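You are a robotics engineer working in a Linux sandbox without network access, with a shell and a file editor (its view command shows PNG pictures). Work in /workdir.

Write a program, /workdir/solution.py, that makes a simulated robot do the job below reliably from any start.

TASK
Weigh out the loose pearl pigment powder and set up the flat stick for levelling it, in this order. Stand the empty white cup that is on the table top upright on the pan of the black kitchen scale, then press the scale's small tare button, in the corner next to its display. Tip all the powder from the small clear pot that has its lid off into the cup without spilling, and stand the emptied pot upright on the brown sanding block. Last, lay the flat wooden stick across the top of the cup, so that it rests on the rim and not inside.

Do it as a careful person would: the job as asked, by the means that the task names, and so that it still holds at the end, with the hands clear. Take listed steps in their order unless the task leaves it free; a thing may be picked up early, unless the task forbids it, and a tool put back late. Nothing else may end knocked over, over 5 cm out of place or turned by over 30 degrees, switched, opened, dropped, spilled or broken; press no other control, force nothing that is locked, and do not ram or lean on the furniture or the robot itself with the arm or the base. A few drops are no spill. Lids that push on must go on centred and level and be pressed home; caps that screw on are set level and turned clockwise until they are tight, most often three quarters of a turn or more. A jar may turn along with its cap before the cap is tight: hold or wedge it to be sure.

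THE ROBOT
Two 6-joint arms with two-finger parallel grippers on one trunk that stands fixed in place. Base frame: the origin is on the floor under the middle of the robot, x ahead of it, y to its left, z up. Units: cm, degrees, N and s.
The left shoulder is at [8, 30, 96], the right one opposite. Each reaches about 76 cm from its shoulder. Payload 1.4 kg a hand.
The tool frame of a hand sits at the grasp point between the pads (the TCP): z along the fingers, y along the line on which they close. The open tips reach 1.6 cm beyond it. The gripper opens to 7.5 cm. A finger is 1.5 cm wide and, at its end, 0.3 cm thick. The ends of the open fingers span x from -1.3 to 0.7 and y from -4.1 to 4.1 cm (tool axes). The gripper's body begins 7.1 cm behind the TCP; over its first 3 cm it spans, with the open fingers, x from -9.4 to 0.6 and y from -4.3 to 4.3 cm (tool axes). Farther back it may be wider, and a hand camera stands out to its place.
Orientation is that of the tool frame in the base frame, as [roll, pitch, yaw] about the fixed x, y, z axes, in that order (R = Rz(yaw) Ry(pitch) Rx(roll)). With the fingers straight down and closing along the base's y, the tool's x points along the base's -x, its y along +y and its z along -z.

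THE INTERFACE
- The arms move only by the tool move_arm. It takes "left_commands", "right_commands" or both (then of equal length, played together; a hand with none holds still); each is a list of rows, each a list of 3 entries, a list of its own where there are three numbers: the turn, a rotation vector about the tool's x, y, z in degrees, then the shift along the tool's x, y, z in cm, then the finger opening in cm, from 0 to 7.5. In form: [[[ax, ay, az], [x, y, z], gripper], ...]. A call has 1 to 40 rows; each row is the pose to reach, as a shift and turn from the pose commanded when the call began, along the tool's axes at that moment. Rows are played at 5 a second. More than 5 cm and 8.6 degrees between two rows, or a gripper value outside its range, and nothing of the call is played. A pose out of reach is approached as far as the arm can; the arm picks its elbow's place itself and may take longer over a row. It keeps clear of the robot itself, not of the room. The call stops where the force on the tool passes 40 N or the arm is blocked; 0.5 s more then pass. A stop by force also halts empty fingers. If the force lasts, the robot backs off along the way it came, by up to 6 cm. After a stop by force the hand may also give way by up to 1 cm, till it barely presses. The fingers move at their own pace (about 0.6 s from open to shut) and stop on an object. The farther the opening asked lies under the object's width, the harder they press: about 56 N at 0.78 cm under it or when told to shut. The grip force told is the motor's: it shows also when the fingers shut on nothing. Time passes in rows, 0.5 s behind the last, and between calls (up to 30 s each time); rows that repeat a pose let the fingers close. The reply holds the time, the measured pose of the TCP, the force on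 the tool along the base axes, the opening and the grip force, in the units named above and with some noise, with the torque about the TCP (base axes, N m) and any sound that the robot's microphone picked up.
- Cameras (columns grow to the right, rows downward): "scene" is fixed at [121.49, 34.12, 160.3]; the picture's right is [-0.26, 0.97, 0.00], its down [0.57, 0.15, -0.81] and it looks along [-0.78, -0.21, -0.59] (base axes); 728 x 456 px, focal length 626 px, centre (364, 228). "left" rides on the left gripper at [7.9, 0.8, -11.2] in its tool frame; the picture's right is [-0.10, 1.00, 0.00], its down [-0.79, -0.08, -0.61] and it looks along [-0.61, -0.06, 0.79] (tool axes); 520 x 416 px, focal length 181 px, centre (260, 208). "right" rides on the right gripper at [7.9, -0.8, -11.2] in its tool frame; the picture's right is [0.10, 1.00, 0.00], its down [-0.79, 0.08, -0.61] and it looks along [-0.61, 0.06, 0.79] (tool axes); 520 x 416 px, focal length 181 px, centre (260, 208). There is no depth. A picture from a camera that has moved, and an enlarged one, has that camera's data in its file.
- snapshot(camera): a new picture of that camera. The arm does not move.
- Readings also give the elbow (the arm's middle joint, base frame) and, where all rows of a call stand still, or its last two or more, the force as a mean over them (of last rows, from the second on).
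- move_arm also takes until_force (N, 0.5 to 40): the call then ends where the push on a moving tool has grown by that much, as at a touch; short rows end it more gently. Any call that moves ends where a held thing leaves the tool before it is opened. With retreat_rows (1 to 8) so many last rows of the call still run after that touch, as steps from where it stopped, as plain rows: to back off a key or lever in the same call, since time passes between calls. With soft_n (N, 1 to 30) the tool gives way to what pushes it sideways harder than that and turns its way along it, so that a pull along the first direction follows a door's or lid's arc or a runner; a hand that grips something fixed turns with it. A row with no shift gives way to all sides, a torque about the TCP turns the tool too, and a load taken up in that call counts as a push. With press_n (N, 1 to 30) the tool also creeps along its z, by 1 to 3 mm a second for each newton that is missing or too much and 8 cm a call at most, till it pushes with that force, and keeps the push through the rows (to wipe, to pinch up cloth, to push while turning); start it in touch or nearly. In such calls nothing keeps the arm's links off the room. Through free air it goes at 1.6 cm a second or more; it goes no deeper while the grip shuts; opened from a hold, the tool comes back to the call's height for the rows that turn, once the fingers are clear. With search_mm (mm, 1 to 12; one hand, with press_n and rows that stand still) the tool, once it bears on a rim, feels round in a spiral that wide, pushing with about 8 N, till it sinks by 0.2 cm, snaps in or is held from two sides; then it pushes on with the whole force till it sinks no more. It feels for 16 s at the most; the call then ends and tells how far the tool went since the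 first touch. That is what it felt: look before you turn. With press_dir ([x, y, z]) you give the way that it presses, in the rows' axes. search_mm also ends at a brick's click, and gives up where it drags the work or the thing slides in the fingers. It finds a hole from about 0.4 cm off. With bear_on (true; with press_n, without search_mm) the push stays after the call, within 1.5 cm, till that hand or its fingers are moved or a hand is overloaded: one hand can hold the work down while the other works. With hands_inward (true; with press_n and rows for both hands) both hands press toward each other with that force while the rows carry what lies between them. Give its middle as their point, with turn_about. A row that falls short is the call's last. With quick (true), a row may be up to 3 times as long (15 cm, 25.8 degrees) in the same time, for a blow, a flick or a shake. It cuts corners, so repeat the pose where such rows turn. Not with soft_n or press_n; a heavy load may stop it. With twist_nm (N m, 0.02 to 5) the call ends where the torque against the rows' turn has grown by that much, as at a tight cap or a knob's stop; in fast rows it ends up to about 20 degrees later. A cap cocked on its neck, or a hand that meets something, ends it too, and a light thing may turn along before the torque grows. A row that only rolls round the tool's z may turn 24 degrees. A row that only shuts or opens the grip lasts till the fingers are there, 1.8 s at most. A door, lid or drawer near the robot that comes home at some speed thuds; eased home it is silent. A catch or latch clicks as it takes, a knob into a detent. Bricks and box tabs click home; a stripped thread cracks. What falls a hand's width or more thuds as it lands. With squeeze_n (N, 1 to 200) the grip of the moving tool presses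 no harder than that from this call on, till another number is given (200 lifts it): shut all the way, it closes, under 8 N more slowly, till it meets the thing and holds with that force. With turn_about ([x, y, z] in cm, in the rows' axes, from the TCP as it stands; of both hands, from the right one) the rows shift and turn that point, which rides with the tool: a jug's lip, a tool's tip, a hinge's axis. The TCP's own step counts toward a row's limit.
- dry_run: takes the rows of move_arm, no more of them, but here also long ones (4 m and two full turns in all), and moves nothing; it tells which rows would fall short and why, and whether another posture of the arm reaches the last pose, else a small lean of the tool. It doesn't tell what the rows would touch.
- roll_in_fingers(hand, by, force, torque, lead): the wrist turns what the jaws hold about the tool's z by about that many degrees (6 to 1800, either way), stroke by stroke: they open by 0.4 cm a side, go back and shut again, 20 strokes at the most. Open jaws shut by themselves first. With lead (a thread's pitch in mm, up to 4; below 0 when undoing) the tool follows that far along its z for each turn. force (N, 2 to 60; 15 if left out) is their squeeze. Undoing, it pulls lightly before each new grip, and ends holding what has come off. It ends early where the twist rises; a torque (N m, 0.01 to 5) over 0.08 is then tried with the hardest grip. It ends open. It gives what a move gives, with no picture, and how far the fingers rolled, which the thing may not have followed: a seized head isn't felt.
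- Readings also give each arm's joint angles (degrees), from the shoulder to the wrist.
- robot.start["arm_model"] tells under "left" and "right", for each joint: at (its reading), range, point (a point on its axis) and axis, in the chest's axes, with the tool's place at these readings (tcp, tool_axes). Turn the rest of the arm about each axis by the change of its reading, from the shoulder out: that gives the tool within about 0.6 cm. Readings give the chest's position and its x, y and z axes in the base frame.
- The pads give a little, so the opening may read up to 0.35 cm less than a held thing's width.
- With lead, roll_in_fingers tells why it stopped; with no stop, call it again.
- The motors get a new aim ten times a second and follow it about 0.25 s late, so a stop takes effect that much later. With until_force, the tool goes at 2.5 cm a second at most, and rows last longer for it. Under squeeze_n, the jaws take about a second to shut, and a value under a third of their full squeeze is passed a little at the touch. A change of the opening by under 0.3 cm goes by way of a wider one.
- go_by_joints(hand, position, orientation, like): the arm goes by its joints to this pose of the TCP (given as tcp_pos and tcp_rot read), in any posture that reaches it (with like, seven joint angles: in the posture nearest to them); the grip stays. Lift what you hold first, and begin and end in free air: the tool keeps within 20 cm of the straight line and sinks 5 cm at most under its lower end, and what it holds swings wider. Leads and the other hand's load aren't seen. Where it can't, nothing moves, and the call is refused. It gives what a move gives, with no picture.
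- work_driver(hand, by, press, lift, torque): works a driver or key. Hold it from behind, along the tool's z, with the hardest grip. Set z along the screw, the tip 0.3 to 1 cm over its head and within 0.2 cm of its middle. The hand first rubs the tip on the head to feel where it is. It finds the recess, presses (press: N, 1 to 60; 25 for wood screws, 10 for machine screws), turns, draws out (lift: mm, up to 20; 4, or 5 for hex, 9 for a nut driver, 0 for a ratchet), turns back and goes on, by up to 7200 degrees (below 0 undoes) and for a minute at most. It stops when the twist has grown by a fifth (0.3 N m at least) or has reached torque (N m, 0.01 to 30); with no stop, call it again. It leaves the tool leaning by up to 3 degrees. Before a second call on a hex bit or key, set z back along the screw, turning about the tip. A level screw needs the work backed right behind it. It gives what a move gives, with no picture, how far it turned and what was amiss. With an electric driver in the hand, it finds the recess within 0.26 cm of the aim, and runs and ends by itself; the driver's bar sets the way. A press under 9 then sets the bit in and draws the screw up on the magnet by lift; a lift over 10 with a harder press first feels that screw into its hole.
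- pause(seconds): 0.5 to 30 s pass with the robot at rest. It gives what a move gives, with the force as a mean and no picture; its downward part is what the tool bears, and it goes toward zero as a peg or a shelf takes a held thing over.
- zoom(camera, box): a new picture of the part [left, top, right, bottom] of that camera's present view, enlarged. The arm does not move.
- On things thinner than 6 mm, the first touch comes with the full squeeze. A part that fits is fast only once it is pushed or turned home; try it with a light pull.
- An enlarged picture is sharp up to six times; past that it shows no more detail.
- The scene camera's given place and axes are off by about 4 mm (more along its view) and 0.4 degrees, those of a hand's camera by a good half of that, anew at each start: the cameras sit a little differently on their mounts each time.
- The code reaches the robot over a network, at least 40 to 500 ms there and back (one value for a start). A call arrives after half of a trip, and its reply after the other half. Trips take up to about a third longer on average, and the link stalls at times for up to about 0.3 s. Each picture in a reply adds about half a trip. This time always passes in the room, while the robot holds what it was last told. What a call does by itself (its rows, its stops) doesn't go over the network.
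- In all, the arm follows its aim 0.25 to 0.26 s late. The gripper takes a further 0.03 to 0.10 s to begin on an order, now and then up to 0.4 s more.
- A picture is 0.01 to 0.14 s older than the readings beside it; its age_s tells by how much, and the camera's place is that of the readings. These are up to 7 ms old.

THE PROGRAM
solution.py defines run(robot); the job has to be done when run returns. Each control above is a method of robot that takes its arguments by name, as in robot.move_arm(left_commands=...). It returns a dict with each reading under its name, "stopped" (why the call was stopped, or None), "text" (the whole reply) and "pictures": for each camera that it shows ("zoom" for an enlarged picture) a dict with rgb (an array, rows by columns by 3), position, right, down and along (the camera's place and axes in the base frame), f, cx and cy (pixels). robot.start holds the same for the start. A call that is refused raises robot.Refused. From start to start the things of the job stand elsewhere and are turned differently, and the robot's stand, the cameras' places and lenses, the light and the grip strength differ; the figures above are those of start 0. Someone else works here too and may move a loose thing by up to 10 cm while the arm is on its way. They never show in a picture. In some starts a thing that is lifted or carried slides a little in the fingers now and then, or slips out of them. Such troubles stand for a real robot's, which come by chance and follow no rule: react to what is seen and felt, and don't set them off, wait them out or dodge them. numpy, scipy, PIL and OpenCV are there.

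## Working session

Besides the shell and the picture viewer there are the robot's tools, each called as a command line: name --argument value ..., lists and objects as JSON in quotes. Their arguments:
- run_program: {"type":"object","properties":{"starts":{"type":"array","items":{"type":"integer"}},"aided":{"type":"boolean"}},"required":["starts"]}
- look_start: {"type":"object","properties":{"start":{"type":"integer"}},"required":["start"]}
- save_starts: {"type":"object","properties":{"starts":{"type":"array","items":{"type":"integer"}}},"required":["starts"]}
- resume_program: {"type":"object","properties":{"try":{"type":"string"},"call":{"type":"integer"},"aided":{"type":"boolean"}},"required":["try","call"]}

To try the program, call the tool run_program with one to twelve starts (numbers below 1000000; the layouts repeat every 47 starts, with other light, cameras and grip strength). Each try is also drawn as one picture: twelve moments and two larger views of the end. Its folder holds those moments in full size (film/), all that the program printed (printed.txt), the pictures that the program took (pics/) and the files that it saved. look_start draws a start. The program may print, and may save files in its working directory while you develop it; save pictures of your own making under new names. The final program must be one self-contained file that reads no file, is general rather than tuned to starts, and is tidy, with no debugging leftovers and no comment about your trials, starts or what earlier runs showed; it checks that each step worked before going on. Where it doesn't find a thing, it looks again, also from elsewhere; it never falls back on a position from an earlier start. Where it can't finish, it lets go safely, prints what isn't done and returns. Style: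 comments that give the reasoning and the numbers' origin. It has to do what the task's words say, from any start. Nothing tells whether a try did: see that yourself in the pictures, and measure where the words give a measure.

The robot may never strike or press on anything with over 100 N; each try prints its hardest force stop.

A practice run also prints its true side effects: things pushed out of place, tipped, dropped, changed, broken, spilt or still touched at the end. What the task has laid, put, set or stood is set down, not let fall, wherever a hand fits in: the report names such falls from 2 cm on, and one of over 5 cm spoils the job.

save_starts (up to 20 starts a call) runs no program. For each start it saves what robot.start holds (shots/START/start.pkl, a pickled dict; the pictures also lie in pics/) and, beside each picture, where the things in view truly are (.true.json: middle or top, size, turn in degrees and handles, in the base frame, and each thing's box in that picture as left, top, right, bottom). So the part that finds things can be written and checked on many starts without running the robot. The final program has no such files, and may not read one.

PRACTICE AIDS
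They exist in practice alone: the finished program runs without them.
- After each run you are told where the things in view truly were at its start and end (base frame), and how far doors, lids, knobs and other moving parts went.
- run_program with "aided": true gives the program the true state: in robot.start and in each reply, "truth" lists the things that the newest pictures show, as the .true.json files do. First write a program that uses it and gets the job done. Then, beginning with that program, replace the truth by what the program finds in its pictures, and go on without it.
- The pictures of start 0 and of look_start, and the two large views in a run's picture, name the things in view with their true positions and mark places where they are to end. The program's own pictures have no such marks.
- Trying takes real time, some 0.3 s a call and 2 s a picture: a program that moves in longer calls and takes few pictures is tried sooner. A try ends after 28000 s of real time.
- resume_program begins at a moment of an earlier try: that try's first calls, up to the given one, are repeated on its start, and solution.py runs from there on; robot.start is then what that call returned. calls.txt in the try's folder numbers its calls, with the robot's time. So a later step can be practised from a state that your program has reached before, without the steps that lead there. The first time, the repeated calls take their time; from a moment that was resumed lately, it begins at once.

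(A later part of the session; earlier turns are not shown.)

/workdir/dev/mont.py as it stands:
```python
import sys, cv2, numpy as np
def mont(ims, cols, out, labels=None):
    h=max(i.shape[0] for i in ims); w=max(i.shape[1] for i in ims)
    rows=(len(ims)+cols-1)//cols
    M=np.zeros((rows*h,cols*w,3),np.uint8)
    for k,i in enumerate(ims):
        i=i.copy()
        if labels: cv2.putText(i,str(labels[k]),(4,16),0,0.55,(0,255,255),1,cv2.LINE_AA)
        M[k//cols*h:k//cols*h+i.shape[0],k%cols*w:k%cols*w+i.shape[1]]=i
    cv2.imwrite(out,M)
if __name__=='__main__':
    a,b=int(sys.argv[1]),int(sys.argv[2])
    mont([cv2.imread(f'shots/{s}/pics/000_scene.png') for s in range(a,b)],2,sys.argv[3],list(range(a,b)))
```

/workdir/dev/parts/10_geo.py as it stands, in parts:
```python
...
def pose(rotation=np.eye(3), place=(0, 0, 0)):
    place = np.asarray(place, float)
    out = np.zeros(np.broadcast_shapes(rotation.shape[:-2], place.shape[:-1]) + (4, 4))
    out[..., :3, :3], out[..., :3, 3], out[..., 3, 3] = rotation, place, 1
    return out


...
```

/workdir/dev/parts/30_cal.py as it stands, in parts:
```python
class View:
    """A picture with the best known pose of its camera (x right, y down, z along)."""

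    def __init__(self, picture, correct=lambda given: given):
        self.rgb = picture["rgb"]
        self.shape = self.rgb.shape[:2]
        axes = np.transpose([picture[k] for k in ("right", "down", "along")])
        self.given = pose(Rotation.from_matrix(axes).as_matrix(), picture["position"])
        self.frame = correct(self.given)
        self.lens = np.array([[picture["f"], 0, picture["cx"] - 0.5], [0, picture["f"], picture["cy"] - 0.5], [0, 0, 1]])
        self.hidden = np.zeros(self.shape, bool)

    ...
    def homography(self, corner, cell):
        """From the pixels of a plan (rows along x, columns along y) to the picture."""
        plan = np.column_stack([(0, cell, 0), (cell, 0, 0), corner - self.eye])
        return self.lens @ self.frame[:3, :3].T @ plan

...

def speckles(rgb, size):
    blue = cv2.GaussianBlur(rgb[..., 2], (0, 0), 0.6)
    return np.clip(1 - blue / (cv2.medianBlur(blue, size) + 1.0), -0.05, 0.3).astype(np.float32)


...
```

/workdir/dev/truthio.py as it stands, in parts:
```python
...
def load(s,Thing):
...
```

run_program --starts '[1,5,14,21,23,27,33,35,37,46]' --aided true

```text
start 1: the program ran to its end; ended at 8 s after 10 calls; force stops 0; side effects: none; picture: runs/009_start1/film.png
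truly, at the start (base frame, cm): mixing cup middle [72.7, 1.8, 94.7], turned -8.0 degrees; kitchen scale pan top [52.8, -12.2, 91.8], turned -90.0 degrees; kitchen scale tare button middle [42.4, -17.7, 91.9], slid to -0.0 (shut 0.0, open 0.2); pearl pigment pot middle [56.2, -28.6, 104.0], turned 143.0 degrees; sanding block middle [51.2, -42.4, 91.5], turned -138.0 degrees; stir stick middle [48.0, 12.8, 101.9], turned -105.0 degrees; lid middle [42.0, -29.2, 90.5], turned -90.0 degrees; gloss paint tin middle [48.0, 12.8, 95.9], turned -90.0 degrees; gloss paint tin middle [55.0, -29.2, 95.9], turned -90.0 degrees; kitchen scale middle [51.0, -12.2, 90.9], turned -90.0 degrees; glove drawer middle [56.4, -10.5, 76.5], slid to 0.0 (shut 0.0, open 38.0); clamp drawer middle [56.5, 50.2, 76.5], slid to 0.0 (shut 0.0, open 38.0); mixing drawer middle [56.5, -61.8, 76.5], slid to 0.0 (shut 0.0, open 38.0)
truly, at the end (base frame, cm): mixing cup middle [72.7, 1.8, 94.7], turned -8.0 degrees; kitchen scale pan top [52.8, -12.2, 91.8], turned -90.0 degrees; kitchen scale tare button middle [42.4, -17.7, 91.9], slid to -0.0 (shut 0.0, open 0.2); pearl pigment pot middle [56.2, -28.6, 104.0], turned 143.0 degrees; sanding block middle [51.2, -42.4, 91.5], turned -138.0 degrees; stir stick middle [48.0, 12.8, 101.9], turned -105.0 degrees; lid middle [42.0, -29.2, 90.5], turned -90.0 degrees
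truly, parts that move: kitchen scale tare button slides from 0 (shut) to 2 (open) mm: -0 at the start, -0 to -0 on the way, -0 at the end; glove drawer slides from 0 (shut) to 380 (open) mm: 0 at the start, 0 to 0 on the way, 0 at the end; clamp drawer slides from 0 (shut) to 380 (open) mm: 0 at the start, 0 to 0 on the way, 0 at the end; mixing drawer slides from 0 (shut) to 380 (open) mm: 0 at the start, 0 to 0 on the way, 0 at the end

start 5: the program ran to its end; ended at 8 s after 10 calls; force stops 0; side effects: none; picture: runs/009_start5/film.png
truly, at the start (base frame, cm): mixing cup middle [66.0, 25.5, 94.7], turned -90.0 degrees; kitchen scale pan top [57.8, 9.5, 91.8], turned -90.0 degrees; kitchen scale tare button middle [47.4, 4.0, 91.9], slid to -0.0 (shut 0.0, open 0.2); pearl pigment pot middle [61.3, -6.4, 104.0], turned -88.0 degrees; sanding block middle [49.1, -25.5, 91.5], turned -168.0 degrees; stir stick middle [53.0, 34.5, 101.9], turned -105.0 degrees; gloss paint tin middle [53.0, 34.5, 95.9], turned -90.0 degrees; lid middle [47.0, -7.5, 90.5], turned -90.0 degrees; kitchen scale middle [56.0, 9.5, 90.9], turned -90.0 degrees; gloss paint tin middle [60.0, -7.5, 95.9], turned -90.0 degrees; glove drawer middle [61.4, -5.5, 76.5], slid to 0.0 (shut 0.0, open 38.0); clamp drawer middle [61.5, 55.2, 76.5], slid to 0.0 (shut 0.0, open 38.0); mixing drawer middle [61.5, -56.8, 76.5], slid to 0.0 (shut 0.0, open 38.0)
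truly, at the end (base frame, cm): mixing cup middle [66.0, 25.5, 94.7], turned -90.0 degrees; kitchen scale pan top [57.8, 9.5, 91.8], turned -90.0 degrees; kitchen scale tare button middle [47.4, 4.0, 91.9], slid to -0.0 (shut 0.0, open 0.2); pearl pigment pot middle [61.3, -6.4, 104.0], turned -88.0 degrees; sanding block middle [49.1, -25.5, 91.5], turned -168.0 degrees; stir stick middle [53.0, 34.5, 101.9], turned -105.0 degrees
truly, parts that move: kitchen scale tare button slides from 0 (shut) to 2 (open) mm: -0 at the start, -0 to -0 on the way, -0 at the end; glove drawer slides from 0 (shut) to 380 (open) mm: 0 at the start, 0 to 0 on the way, 0 at the end; clamp drawer slides from 0 (shut) to 380 (open) mm: 0 at the start, 0 to 0 on the way, 0 at the end; mixing drawer slides from 0 (shut) to 380 (open) mm: 0 at the start, 0 to 0 on the way, 0 at the end

start 14: the program ran to its end; ended at 10 s after 10 calls; force stops 0; side effects: none; picture: runs/009_start14/film.png
truly, at the start (base frame, cm): mixing cup middle [68.0, 18.0, 94.7], turned 170.0 degrees; kitchen scale pan top [52.8, 1.1, 91.8], turned -90.0 degrees; kitchen scale tare button middle [42.4, -4.4, 91.9], slid to -0.0 (shut 0.0, open 0.2); pearl pigment pot middle [56.1, -14.5, 104.0], turned 88.0 degrees; sanding block middle [40.7, -25.5, 91.5], turned 14.0 degrees; stir stick middle [48.0, 26.1, 101.9], turned -105.0 degrees; gloss paint tin middle [48.0, 26.1, 95.9], turned -90.0 degrees; lid middle [42.0, -15.9, 90.5], turned -90.0 degrees; clamp drawer middle [56.5, 50.2, 76.5], slid to 0.0 (shut 0.0, open 38.0); gloss paint tin middle [55.0, -15.9, 95.9], turned -90.0 degrees; mixing drawer middle [56.5, -61.8, 76.5], slid to 0.0 (shut 0.0, open 38.0);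 glove drawer middle [56.4, -10.5, 76.5], slid to 0.0 (shut 0.0, open 38.0); kitchen scale middle [51.0, 1.1, 90.9], turned -90.0 degrees
truly, at the end (base frame, cm): mixing cup middle [68.0, 18.0, 94.7], turned 170.0 degrees; kitchen scale pan top [52.8, 1.1, 91.8], turned -90.0 degrees; kitchen scale tare button middle [42.4, -4.4, 91.9], slid to -0.0 (shut 0.0, open 0.2); pearl pigment pot middle [56.1, -14.5, 104.0], turned 88.0 degrees; sanding block middle [40.7, -25.5, 91.5], turned 14.0 degrees; stir stick middle [48.0, 26.1, 101.9], turned -105.0 degrees
truly, parts that move: kitchen scale tare button slides from 0 (shut) to 2 (open) mm: -0 at the start, -0 to -0 on the way, -0 at the end; clamp drawer slides from 0 (shut) to 380 (open) mm: 0 at the start, 0 to 0 on the way, 0 at the end; mixing drawer slides from 0 (shut) to 380 (open) mm: 0 at the start, 0 to 0 on the way, 0 at the end; glove drawer slides from 0 (shut) to 380 (open) mm: 0 at the start, 0 to 0 on the way, 0 at the end

start 21: the program ran to its end; ended at 13 s after 10 calls; force stops 0; side effects: none; picture: runs/009_start21/film.png
truly, at the start (base frame, cm): mixing cup middle [71.4, 19.4, 94.7], turned -47.0 degrees; kitchen scale pan top [57.8, 3.3, 91.8], turned -90.0 degrees; kitchen scale tare button middle [47.4, -2.2, 91.9], slid to -0.0 (shut 0.0, open 0.2); pearl pigment pot middle [61.7, -12.7, 104.0], turned 103.0 degrees; sanding block middle [51.6, -35.3, 91.5], turned 4.0 degrees; stir stick middle [53.0, 28.3, 101.9], turned -105.0 degrees; lid middle [47.0, -13.7, 90.5], turned -90.0 degrees; gloss paint tin middle [53.0, 28.3, 95.9], turned -90.0 degrees; gloss paint tin middle [60.0, -13.7, 95.9], turned -90.0 degrees; kitchen scale middle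 [56.0, 3.3, 90.9], turned -90.0 degrees; glove drawer middle [61.4, -5.5, 76.5], slid to 0.0 (shut 0.0, open 38.0); clamp drawer middle [61.5, 55.2, 76.5], slid to 0.0 (shut 0.0, open 38.0); mixing drawer middle [61.5, -56.8, 76.5], slid to 0.0 (shut 0.0, open 38.0)
truly, at the end (base frame, cm): mixing cup middle [71.4, 19.4, 94.7], turned -47.0 degrees; kitchen scale pan top [57.8, 3.3, 91.8], turned -90.0 degrees; kitchen scale tare button middle [47.4, -2.2, 91.9], slid to -0.0 (shut 0.0, open 0.2); pearl pigment pot middle [61.7, -12.7, 104.0], turned 103.0 degrees; sanding block middle [51.6, -35.3, 91.5], turned 4.0 degrees; stir stick middle [53.0, 28.3, 101.9], turned -105.0 degrees
truly, parts that move: kitchen scale tare button slides from 0 (shut) to 2 (open) mm: -0 at the start, -0 to -0 on the way, -0 at the end; glove drawer slides from 0 (shut) to 380 (open) mm: 0 at the start, 0 to 0 on the way, 0 at the end; clamp drawer slides from 0 (shut) to 380 (open) mm: 0 at the start, 0 to 0 on the way, 0 at the end; mixing drawer slides from 0 (shut) to 380 (open) mm: 0 at the start, 0 to 0 on the way, 0 at the end

start 23: the program ran to its end; ended at 11 s after 10 calls; force stops 0; side effects: none; picture: runs/009_start23/film.png
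truly, at the start (base frame, cm): mixing cup middle [77.0, 16.9, 94.7], turned -96.0 degrees; kitchen scale pan top [57.8, 4.7, 91.8], turned -90.0 degrees; kitchen scale tare button middle [47.4, -0.8, 91.9], slid to -0.0 (shut 0.0, open 0.2); pearl pigment pot middle [61.5, -12.0, 104.0], turned -97.0 degrees; sanding block middle [62.1, -26.9, 91.5], turned 110.0 degrees; stir stick middle [53.0, 29.7, 101.9], turned -105.0 degrees; gloss paint tin middle [53.0, 29.7, 95.9], turned -90.0 degrees; lid middle [47.0, -12.3, 90.5], turned -90.0 degrees; gloss paint tin middle [60.0, -12.3, 95.9], turned -90.0 degrees; kitchen scale middle [56.0, 4.7, 90.9], turned -90.0 degrees; mixing drawer middle [61.5, -46.8, 76.5], slid to 0.0 (shut 0.0, open 38.0); glove drawer middle [61.4, 4.5, 76.5], slid to 0.0 (shut 0.0, open 38.0)
truly, at the end (base frame, cm): mixing cup middle [77.0, 16.9, 94.7], turned -96.0 degrees; kitchen scale pan top [57.8, 4.7, 91.8], turned -90.0 degrees; kitchen scale tare button middle [47.4, -0.8, 91.9], slid to -0.0 (shut 0.0, open 0.2); pearl pigment pot middle [61.5, -12.0, 104.0], turned -97.0 degrees; sanding block middle [62.1, -26.9, 91.5], turned 110.0 degrees; stir stick middle [53.0, 29.7, 101.9], turned -105.0 degrees
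truly, parts that move: kitchen scale tare button slides from 0 (shut) to 2 (open) mm: -0 at the start, -0 to -0 on the way, -0 at the end; mixing drawer slides from 0 (shut) to 380 (open) mm: 0 at the start, 0 to 0 on the way, 0 at the end; glove drawer slides from 0 (shut) to 380 (open) mm: 0 at the start, 0 to 0 on the way, 0 at the end

start 27: the program ran to its end; ended at 12 s after 10 calls; force stops 0; side effects: none; picture: runs/009_start27/film.png
truly, at the start (base frame, cm): mixing cup middle [73.3, 8.2, 94.7], turned 26.0 degrees; kitchen scale pan top [52.8, -5.4, 91.8], turned -90.0 degrees; kitchen scale tare button middle [42.4, -10.9, 91.9], slid to -0.0 (shut 0.0, open 0.2); pearl pigment pot middle [53.2, -23.1, 104.0], turned -20.0 degrees; sanding block middle [50.1, -47.1, 91.5], turned 81.0 degrees; stir stick middle [48.0, 19.6, 101.9], turned -105.0 degrees; lid middle [42.0, -22.4, 90.5], turned -90.0 degrees; gloss paint tin middle [48.0, 19.6, 95.9], turned -90.0 degrees; gloss paint tin middle [55.0, -22.4, 95.9], turned -90.0 degrees; mixing drawer middle [56.5, -41.8, 76.5], slid to 0.0 (shut 0.0, open 38.0); kitchen scale middle [51.0, -5.4, 90.9], turned -90.0 degrees; glove drawer middle [56.4, 9.5, 76.5], slid to 0.0 (shut 0.0, open 38.0)
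truly, at the end (base frame, cm): mixing cup middle [73.3, 8.2, 94.7], turned 26.0 degrees; kitchen scale pan top [52.8, -5.4, 91.8], turned -90.0 degrees; kitchen scale tare button middle [42.4, -10.9, 91.9], slid to -0.0 (shut 0.0, open 0.2); pearl pigment pot middle [53.2, -23.1, 104.0], turned -20.0 degrees; sanding block middle [50.1, -47.1, 91.5], turned 81.0 degrees; stir stick middle [48.0, 19.6, 101.9], turned -105.0 degrees; lid middle [42.0, -22.4, 90.5], turned -90.0 degrees
truly, parts that move: kitchen scale tare button slides from 0 (shut) to 2 (open) mm: -0 at the start, -0 to -0 on the way, -0 at the end; mixing drawer slides from 0 (shut) to 380 (open) mm: 0 at the start, 0 to 0 on the way, 0 at the end; glove drawer slides from 0 (shut) to 380 (open) mm: 0 at the start, 0 to 0 on the way, 0 at the end

start 33: the program ran to its end; ended at 8 s after 10 calls; force stops 0; side effects: none; picture: runs/009_start33/film.png
truly, at the start (base frame, cm): mixing cup middle [69.7, 48.6, 94.7], turned -79.0 degrees; kitchen scale pan top [47.8, 34.7, 91.8], turned -90.0 degrees; kitchen scale tare button middle [37.4, 29.2, 91.9], slid to -0.0 (shut 0.0, open 0.2); pearl pigment pot middle [48.4, 17.8, 104.0], turned -120.0 degrees; sanding block middle [47.6, -2.8, 91.5], turned -66.0 degrees; stir stick middle [43.0, 59.7, 101.9], turned -105.0 degrees; gloss paint tin middle [43.0, 59.7, 95.9], turned -90.0 degrees; kitchen scale middle [46.0, 34.7, 90.9], turned -90.0 degrees
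truly, at the end (base frame, cm): mixing cup middle [69.7, 48.6, 94.7], turned -79.0 degrees; kitchen scale pan top [47.8, 34.7, 91.8], turned -90.0 degrees; kitchen scale tare button middle [37.4, 29.2, 91.9], slid to -0.0 (shut 0.0, open 0.2); pearl pigment pot middle [48.4, 17.8, 104.0], turned -120.0 degrees; sanding block middle [47.6, -2.8, 91.5], turned -66.0 degrees; stir stick middle [43.0, 59.7, 101.9], turned -105.0 degrees; gloss paint tin middle [43.0, 59.7, 95.9], turned -90.0 degrees
truly, parts that move: kitchen scale tare button slides from 0 (shut) to 2 (open) mm: -0 at the start, -0 to -0 on the way, -0 at the end

start 35: the program ran to its end; ended at 13 s after 10 calls; force stops 0; side effects: none; picture: runs/009_start35/film.png
truly, at the start (base frame, cm): mixing cup middle [66.0, 34.3, 94.7], turned -90.0 degrees; kitchen scale pan top [57.8, 18.3, 91.8], turned -90.0 degrees; kitchen scale tare button middle [47.4, 12.8, 91.9], slid to -0.0 (shut 0.0, open 0.2); pearl pigment pot middle [60.3, 0.8, 104.0], turned -110.0 degrees; sanding block middle [44.2, -20.8, 91.5], turned 76.0 degrees; stir stick middle [53.0, 43.3, 101.9], turned -105.0 degrees; gloss paint tin middle [53.0, 43.3, 95.9], turned -90.0 degrees; kitchen scale middle [56.0, 18.3, 90.9], turned -90.0 degrees; lid middle [47.0, 1.3, 90.5], turned -90.0 degrees; glove drawer middle [61.4, -5.5, 76.5], slid to 0.0 (shut 0.0, open 38.0); clamp drawer middle [61.5, 55.2, 76.5], slid to 0.0 (shut 0.0, open 38.0); gloss paint tin middle [60.0, 1.3, 95.9], turned -90.0 degrees; mixing drawer middle [61.5, -56.8, 76.5], slid to 0.0 (shut 0.0, open 38.0)
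truly, at the end (base frame, cm): mixing cup middle [66.0, 34.3, 94.7], turned -90.0 degrees; kitchen scale pan top [57.8, 18.3, 91.8], turned -90.0 degrees; kitchen scale tare button middle [47.4, 12.8, 91.9], slid to -0.0 (shut 0.0, open 0.2); pearl pigment pot middle [60.3, 0.8, 104.0], turned -110.0 degrees; sanding block middle [44.2, -20.8, 91.5], turned 76.0 degrees; stir stick middle [53.0, 43.3, 101.9], turned -105.0 degrees
truly, parts that move: kitchen scale tare button slides from 0 (shut) to 2 (open) mm: -0 at the start, -0 to -0 on the way, -0 at the end; glove drawer slides from 0 (shut) to 380 (open) mm: 0 at the start, 0 to 0 on the way, 0 at the end; clamp drawer slides from 0 (shut) to 380 (open) mm: 0 at the start, 0 to 0 on the way, 0 at the end; mixing drawer slides from 0 (shut) to 380 (open) mm: 0 at the start, 0 to 0 on the way, 0 at the end

start 37: the program ran to its end; ended at 8 s after 10 calls; force stops 0; side effects: none; picture: runs/009_start37/film.png
truly, at the start (base frame, cm): mixing cup middle [76.6, 12.6, 94.7], turned -4.0 degrees; kitchen scale pan top [57.8, 2.2, 91.8], turned -90.0 degrees; kitchen scale tare button middle [47.4, -3.3, 91.9], slid to -0.0 (shut 0.0, open 0.2); pearl pigment pot middle [57.9, -13.7, 104.0], turned 4.0 degrees; sanding block middle [61.9, -31.8, 91.5], turned 125.0 degrees; stir stick middle [53.0, 27.2, 101.9], turned -105.0 degrees; lid middle [47.0, -14.8, 90.5], turned -90.0 degrees; gloss paint tin middle [53.0, 27.2, 95.9], turned -90.0 degrees; gloss paint tin middle [60.0, -14.8, 95.9], turned -90.0 degrees; glove drawer middle [61.4, -15.5, 76.5], slid to 0.0 (shut 0.0, open 38.0); clamp drawer middle [61.5, 45.2, 76.5], slid to 0.0 (shut 0.0, open 38.0); kitchen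 scale middle [56.0, 2.2, 90.9], turned -90.0 degrees
truly, at the end (base frame, cm): mixing cup middle [76.6, 12.6, 94.7], turned -4.0 degrees; kitchen scale pan top [57.8, 2.2, 91.8], turned -90.0 degrees; kitchen scale tare button middle [47.4, -3.3, 91.9], slid to -0.0 (shut 0.0, open 0.2); pearl pigment pot middle [57.9, -13.7, 104.0], turned 4.0 degrees; sanding block middle [61.9, -31.8, 91.5], turned 125.0 degrees; stir stick middle [53.0, 27.2, 101.9], turned -105.0 degrees
truly, parts that move: kitchen scale tare button slides from 0 (shut) to 2 (open) mm: -0 at the start, -0 to -0 on the way, -0 at the end; glove drawer slides from 0 (shut) to 380 (open) mm: 0 at the start, 0 to 0 on the way, 0 at the end; clamp drawer slides from 0 (shut) to 380 (open) mm: 0 at the start, 0 to 0 on the way, 0 at the end

start 46: the program ran to its end; ended at 12 s after 10 calls; force stops 0; side effects: none; picture: runs/009_start46/film.png
truly, at the start (base frame, cm): mixing cup middle [72.8, -0.3, 94.7], turned -131.0 degrees; kitchen scale pan top [52.8, -12.5, 91.8], turned -90.0 degrees; kitchen scale tare button middle [42.4, -18.0, 91.9], slid to -0.0 (shut 0.0, open 0.2); pearl pigment pot middle [53.8, -28.4, 104.0], turned 116.0 degrees; sanding block middle [43.8, -50.6, 91.5], turned -50.0 degrees; stir stick middle [48.0, 12.5, 101.9], turned -105.0 degrees; lid middle [42.0, -29.5, 90.5], turned -90.0 degrees; gloss paint tin middle [55.0, -29.5, 95.9], turned -90.0 degrees; gloss paint tin middle [48.0, 12.5, 95.9], turned -90.0 degrees; kitchen scale middle [51.0, -12.5, 90.9], turned -90.0 degrees; glove drawer middle [56.4, -5.5, 76.5], slid to 0.0 (shut 0.0, open 38.0); clamp drawer middle [56.5, 55.2, 76.5], slid to 0.0 (shut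 0.0, open 38.0); mixing drawer middle [56.5, -56.8, 76.5], slid to 0.0 (shut 0.0, open 38.0)
truly, at the end (base frame, cm): mixing cup middle [72.8, -0.3, 94.7], turned -131.0 degrees; kitchen scale pan top [52.8, -12.5, 91.8], turned -90.0 degrees; kitchen scale tare button middle [42.4, -18.0, 91.9], slid to -0.0 (shut 0.0, open 0.2); pearl pigment pot middle [53.8, -28.4, 104.0], turned 116.0 degrees; sanding block middle [43.8, -50.6, 91.5], turned -50.0 degrees; stir stick middle [48.0, 12.5, 101.9], turned -105.0 degrees
truly, parts that move: kitchen scale tare button slides from 0 (shut) to 2 (open) mm: -0 at the start, -0 to -0 on the way, -0 at the end; glove drawer slides from 0 (shut) to 380 (open) mm: 0 at the start, 0 to 0 on the way, 0 at the end; clamp drawer slides from 0 (shut) to 380 (open) mm: 0 at the start, 0 to 0 on the way, 0 at the end; mixing drawer slides from 0 (shut) to 380 (open) mm: 0 at the start, 0 to 0 on the way, 0 at the end
```

```bash
ls /workdir/runs
```

```text
004_start0
005_start0
006_start2
007_start0
007_start8
008_start7
009_start1
009_start14
009_start21
009_start23
009_start27
009_start33
009_start35
009_start37
009_start46
009_start5
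```

```bash
cd /workdir && for d in runs/009*; do stat -c '%y %n' $d/views.pkl | cut -c12-19,36-; done; python3 - <<'E'
import pickle,glob,cv2,sys,numpy as np
sys.path.insert(0,'dev')
from mont import mont
ims=[];lab=[]
for d in sorted(glob.glob('runs/009*')):
    pics,q=pickle.load(open(d+'/views.pkl','rb'))
    for b,p,t in pics[4:6]:
        i=p['rgb'][...,::-1]; h,w=i.shape[:2]
        i=i[:,(w-h)//2:(w+h)//2] if w>h else i
        ims.append(cv2.resize(np.ascontiguousarray(i),(380,380),interpolation=cv2.INTER_AREA)); lab.append(d[14:])
print(p['rgb'].shape,p['f'],p['cx'],p['cy'],b)
mont(ims[0::2],5,'dev/m0.png',lab[0::2]); mont(ims[1::2],5,'dev/m1.png',lab[1::2])
E
```

```text
18:28:55 runs/009_start1/views.pkl
18:28:56 runs/009_start14/views.pkl
18:28:24 runs/009_start21/views.pkl
18:28:24 runs/009_start23/views.pkl
18:28:21 runs/009_start27/views.pkl
18:27:41 runs/009_start33/views.pkl
18:27:44 runs/009_start35/views.pkl
18:27:39 runs/009_start37/views.pkl
18:27:44 runs/009_start46/views.pkl
18:28:14 runs/009_start5/views.pkl
(456, 728, 3) 3022.7 867.5 64.7 [212.39881934 214.61427734 306.86772285 309.08318085]
```

View /workdir/dev/m0.png

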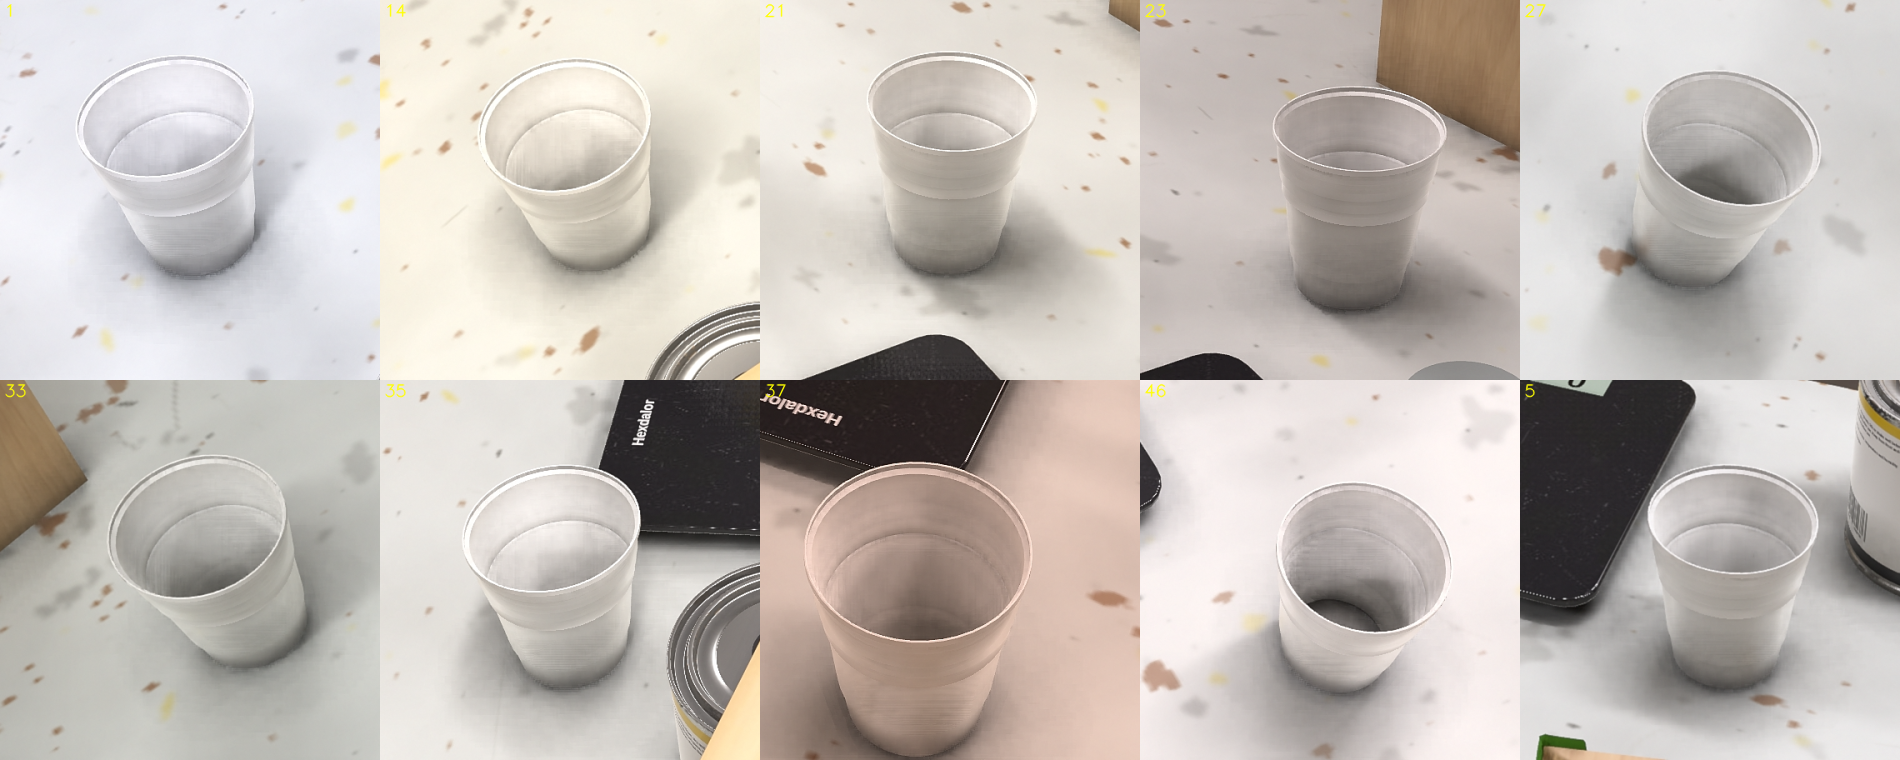

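View /workdir/dev/m1.png

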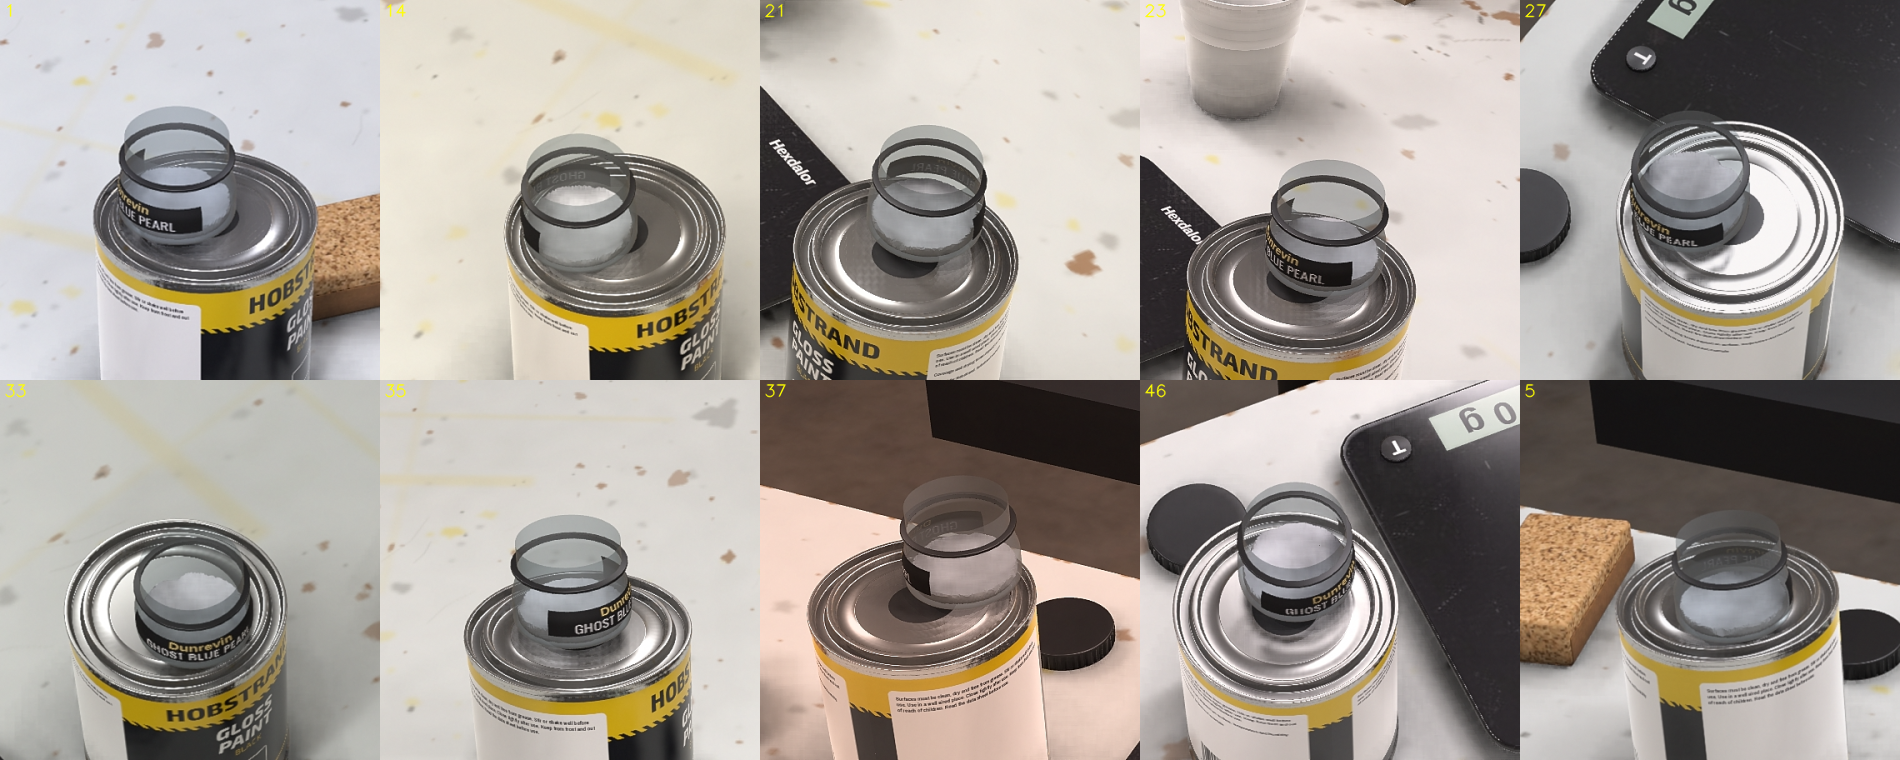

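```bash
cd /workdir && cat > dev/col.py <<'E'
import pickle,glob,cv2,sys,numpy as np
sys.path.insert(0,'dev'); from mont import mont
ims=[];lab=[]
for d in sorted(glob.glob('runs/009*')):
    pics,q=pickle.load(open(d+'/views.pkl','rb'))
    t=[p['rgb'] for b,p,_ in pics[:4]]
    im=np.vstack([np.hstack([t[0],t[2]]),np.hstack([t[1],t[3]])])
    ims.append(cv2.resize(im[...,::-1],(560,351),interpolation=cv2.INTER_AREA)); lab.append(d[14:])
mont(ims[:9],3,'dev/m0.png',lab)
print([(p['f'],p['cx'],p['cy']) for b,p,_ in pics[:4]])
E
python3 dev/col.py
```

```text
[(1252.8, 728.0, 456.0), (1252.8, 728.0, 0.0), (1252.8, 0.0, 456.0), (1252.8, 0.0, 0.0)]
```

View /workdir/dev/m0.png

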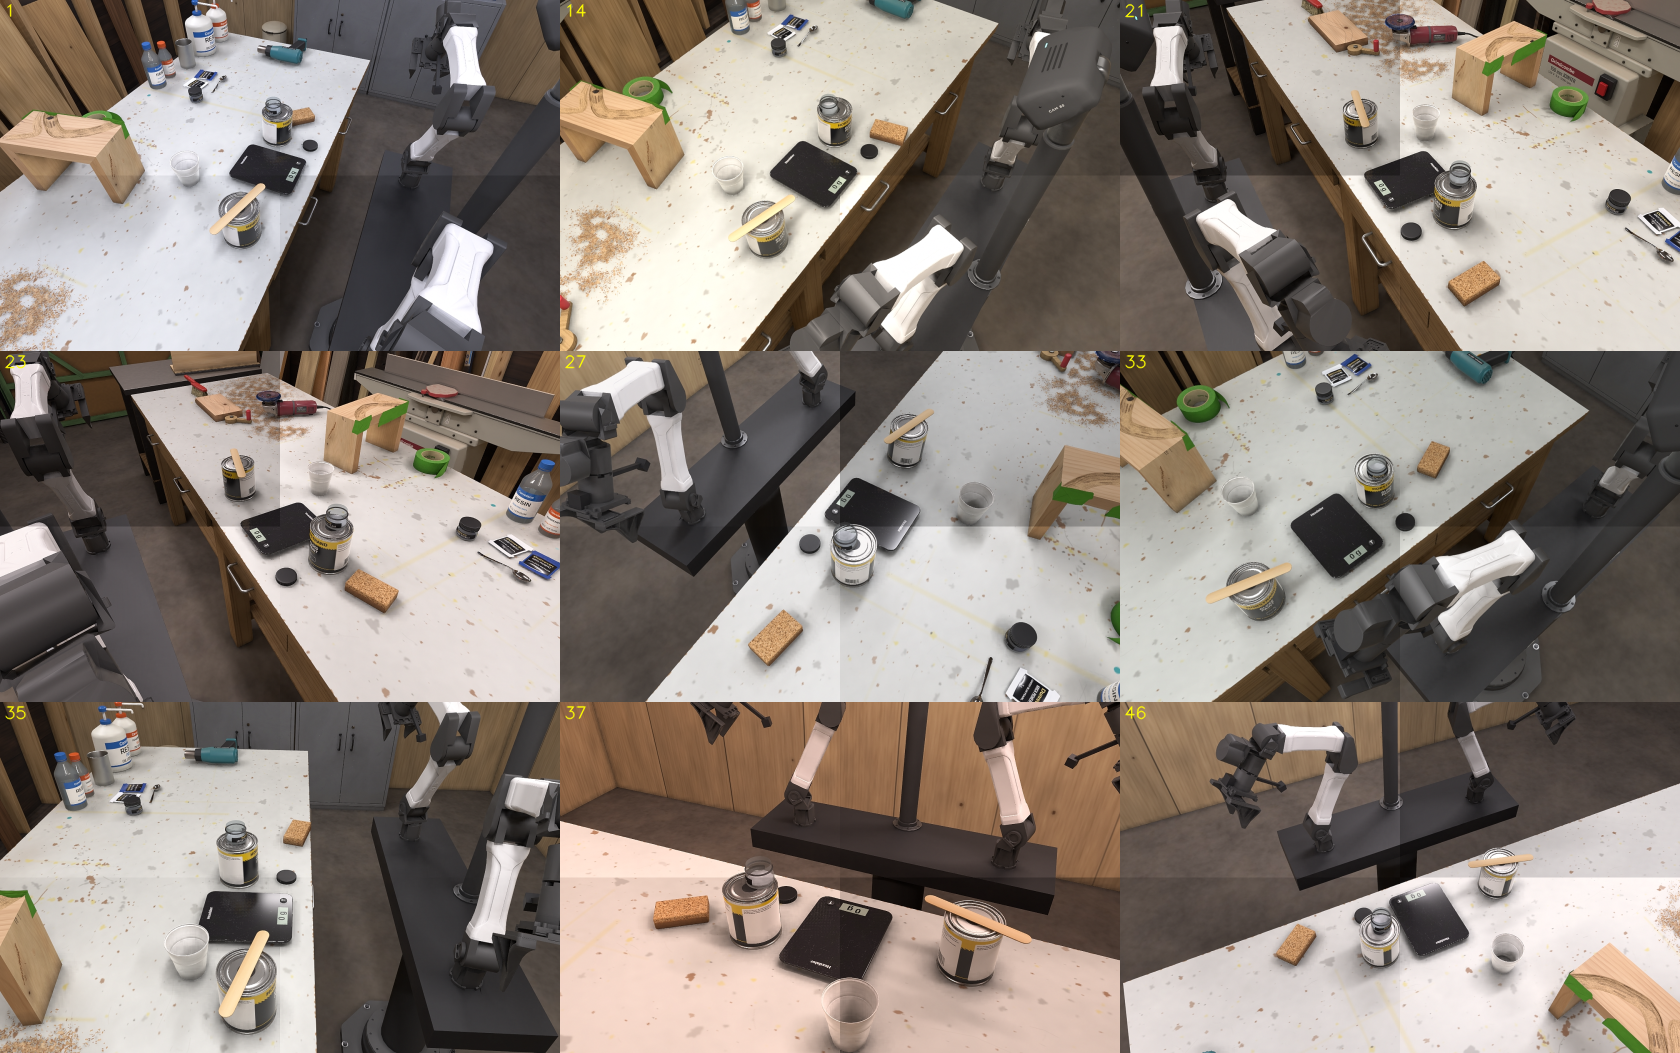

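```bash
cd /workdir && python3 - <<'E'
p='dev/parts/30_cal.py'; s=open(p).read()
head=s[:s.index('def speckles')]
s=s[s.index('def speckles'):]
open(p,'w').write('\n\n'+s)
E
cat > dev/parts/25_view.py <<'E'


class View:
    """A picture with the best known pose of its camera (x right, y down, z along)."""

    def __init__(self, picture, correct=lambda given: given):
        self.shape = picture["rgb"].shape[:2]
        axes = np.transpose([picture[k] for k in ("right", "down", "along")])
        self.given = pose(Rotation.from_matrix(axes).as_matrix(), picture["position"])
        self.frame = correct(self.given)
        self.lens = np.array([[picture["f"], 0, picture["cx"] - 0.5], [0, picture["f"], picture["cy"] - 0.5], [0, 0, 1]])
        rgb = np.float32(picture["rgb"])
        sample = rgb[::4, ::4].reshape(-1, 3)
        palest = sample[sample[:, 2] >= np.percentile(sample[:, 2], 85)]
        self.colour = rgb / np.median(palest, axis=0).clip(20)
        self.depth = np.full(self.shape, 1e3, np.float32)
        self.maps = {}

    @property
    def eye(self):
        return self.frame[:3, 3]

    def project(self, points, frame=None):
        frame = self.frame if frame is None else frame
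        p = (points - frame[:3, 3]) @ (frame[:3, :3] @ self.lens.T)
        depth = np.maximum(p[..., 2], 0.5)
        return np.where(p[..., 2:] > 0.5, p[..., :2] / depth[..., None], -1e4), depth

    def rays(self, pixels):
        pixels = np.asarray(pixels, float)
        return np.concatenate([pixels, np.ones_like(pixels[..., :1])], -1) @ (self.frame[:3, :3] @ np.linalg.inv(self.lens)).T

    def on_level(self, pixels, z):
        rays = self.rays(pixels)
        return self.eye + rays * ((z - self.eye[2]) / rays[..., 2:])

    def homography(self, corner, cell):
        """From the pixels of a plan (rows along x, columns along y) to the picture."""
        plan = np.column_stack([(0, cell, 0), (cell, 0, 0), corner - self.eye])
        return self.lens @ self.frame[:3, :3].T @ plan

    def plan(self, image, corner, cell, shape, border=cv2.BORDER_CONSTANT):
        return cv2.warpPerspective(image, self.homography(corner, cell), shape[::-1],
                                   flags=cv2.INTER_LINEAR | cv2.WARP_INVERSE_MAP, borderMode=border)

    def cover(self, points, radii):
        """Note that these balls hide what lies behind them."""
        pixels, depths = self.project(points)
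        layer = np.full(self.shape, 1e3, np.float32)
        for k in np.argsort(-depths):
            if depths[k] > radii[k] + 0.5 and abs(pixels[k]).max() < 5e3:
                cv2.circle(layer, tuple(pixels[k].astype(int).tolist()), int(self.lens[0, 0] * radii[k] / depths[k]), depths[k], -1)
        self.depth = np.minimum(self.depth, layer)

    def edges(self, blur):
        """Edge directions as unit vectors at twice their angle, so that light and dark sides count alike."""
        if blur not in self.maps:
            smooth = cv2.GaussianBlur(np.sqrt(self.colour), (0, 0), max(0.7, blur / 3))
            square = ((cv2.Sobel(smooth, -1, 0, 1) - 1j * cv2.Sobel(smooth, -1, 1, 0)) ** 2).sum(2)
            unit = square / (abs(square) + 6 * np.percentile(abs(square[::3, ::3]), 35) + 1e-3)
            self.maps[blur] = cv2.GaussianBlur(np.float32(np.dstack([unit.real, unit.imag])), (0, 0), blur)
        return self.maps[blur]

    def paint(self, name):
        """How far, from 0 to 1, each pixel has the named colour."""
        if name not in self.maps:
            red, green, blue = np.moveaxis(cv2.GaussianBlur(self.colour, (0, 0), 1.0), 2, 0) + 0.02
            warmth, light = 1 - blue / red, np.maximum(red, blue)
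            yellowness = (green - blue) / np.maximum(red - blue, 0.05)
            terms = {"dark": [(0.55 - light) / 0.2, (0.45 - warmth) / 0.15],
                     "pale": [(light - 0.3) / 0.15, (0.2 - abs(warmth)) / 0.08],
                     "wood": [(light - 0.25) / 0.1, (warmth - 0.12) / 0.1, (0.78 - warmth) / 0.1],
                     "yellow": [(light - 0.2) / 0.1, (warmth - 0.45) / 0.15, (yellowness - 0.55) / 0.1]}[name]
            self.maps[name] = np.float32(np.prod(np.clip(terms, 0, 1), axis=0))
        return self.maps[name]


def mosaic(tiles):
    """One picture of the four quarter zooms (by rows); each has its own exposure, evened out at the seams."""
    def joined(a, b):
        return np.hstack([a, b * np.median((a[:, -1] + 1.0) / (b[:, 0] + 1.0))])

    rows = [joined(a["rgb"], b["rgb"]).swapaxes(0, 1) for a, b in (tiles[:2], tiles[2:])]
    return dict(tiles[0], rgb=joined(*rows).swapaxes(0, 1))
E
cat > dev/load.py <<'E'
import glob,pickle,json,sys,time
sys.path.insert(0,'/workdir/dev')
from mont import mont
def note(*a): pass
for f in sorted(glob.glob('/workdir/dev/parts/*.py')):
    if '90_' not in f: exec(compile(open(f).read(),f,'exec'))
np.set_printoptions(linewidth=220, suppress=True, precision=2)
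KIND={'mixing cup':'cup','pearl pigment pot':'pot','gloss paint tin':'tin','sanding block':'block','stir stick':'stick','kitchen scale':'scale','lid':'lid'}
def probe(d):
    pics,q=pickle.load(open(d+'/views.pkl','rb')); P=[p for _,p,_ in pics]
    return mosaic([P[0],P[2],P[1],P[3]]),P[4:]
def u8(c): return np.ascontiguousarray(np.uint8((c*220).clip(0,255))[...,::-1])
E
cat > dev/col.py <<'E'
exec(open('/workdir/dev/load.py').read())
ims=[]
for d in sorted(glob.glob('runs/009*'))[::2]:
    m,c=probe(d); v=View(m)
    pix=v.project(np.array([52,3,95.]))[0].astype(int); x=int(np.clip(pix[0]-400,0,656)); y=int(np.clip(pix[1]-300,0,312))
    for im in [u8(v.colour), u8(np.dstack([v.paint('wood'),v.paint('yellow'),v.paint('dark')])), u8(np.dstack([np.linalg.norm(v.edges(1.0),axis=2)]*3))]:
        ims.append(cv2.resize(im[y:y+600,x:x+800],(480,360),interpolation=cv2.INTER_AREA))
mont(ims,3,'dev/m0.png')
E
python3 dev/col.py
```

```text
(no output)
```

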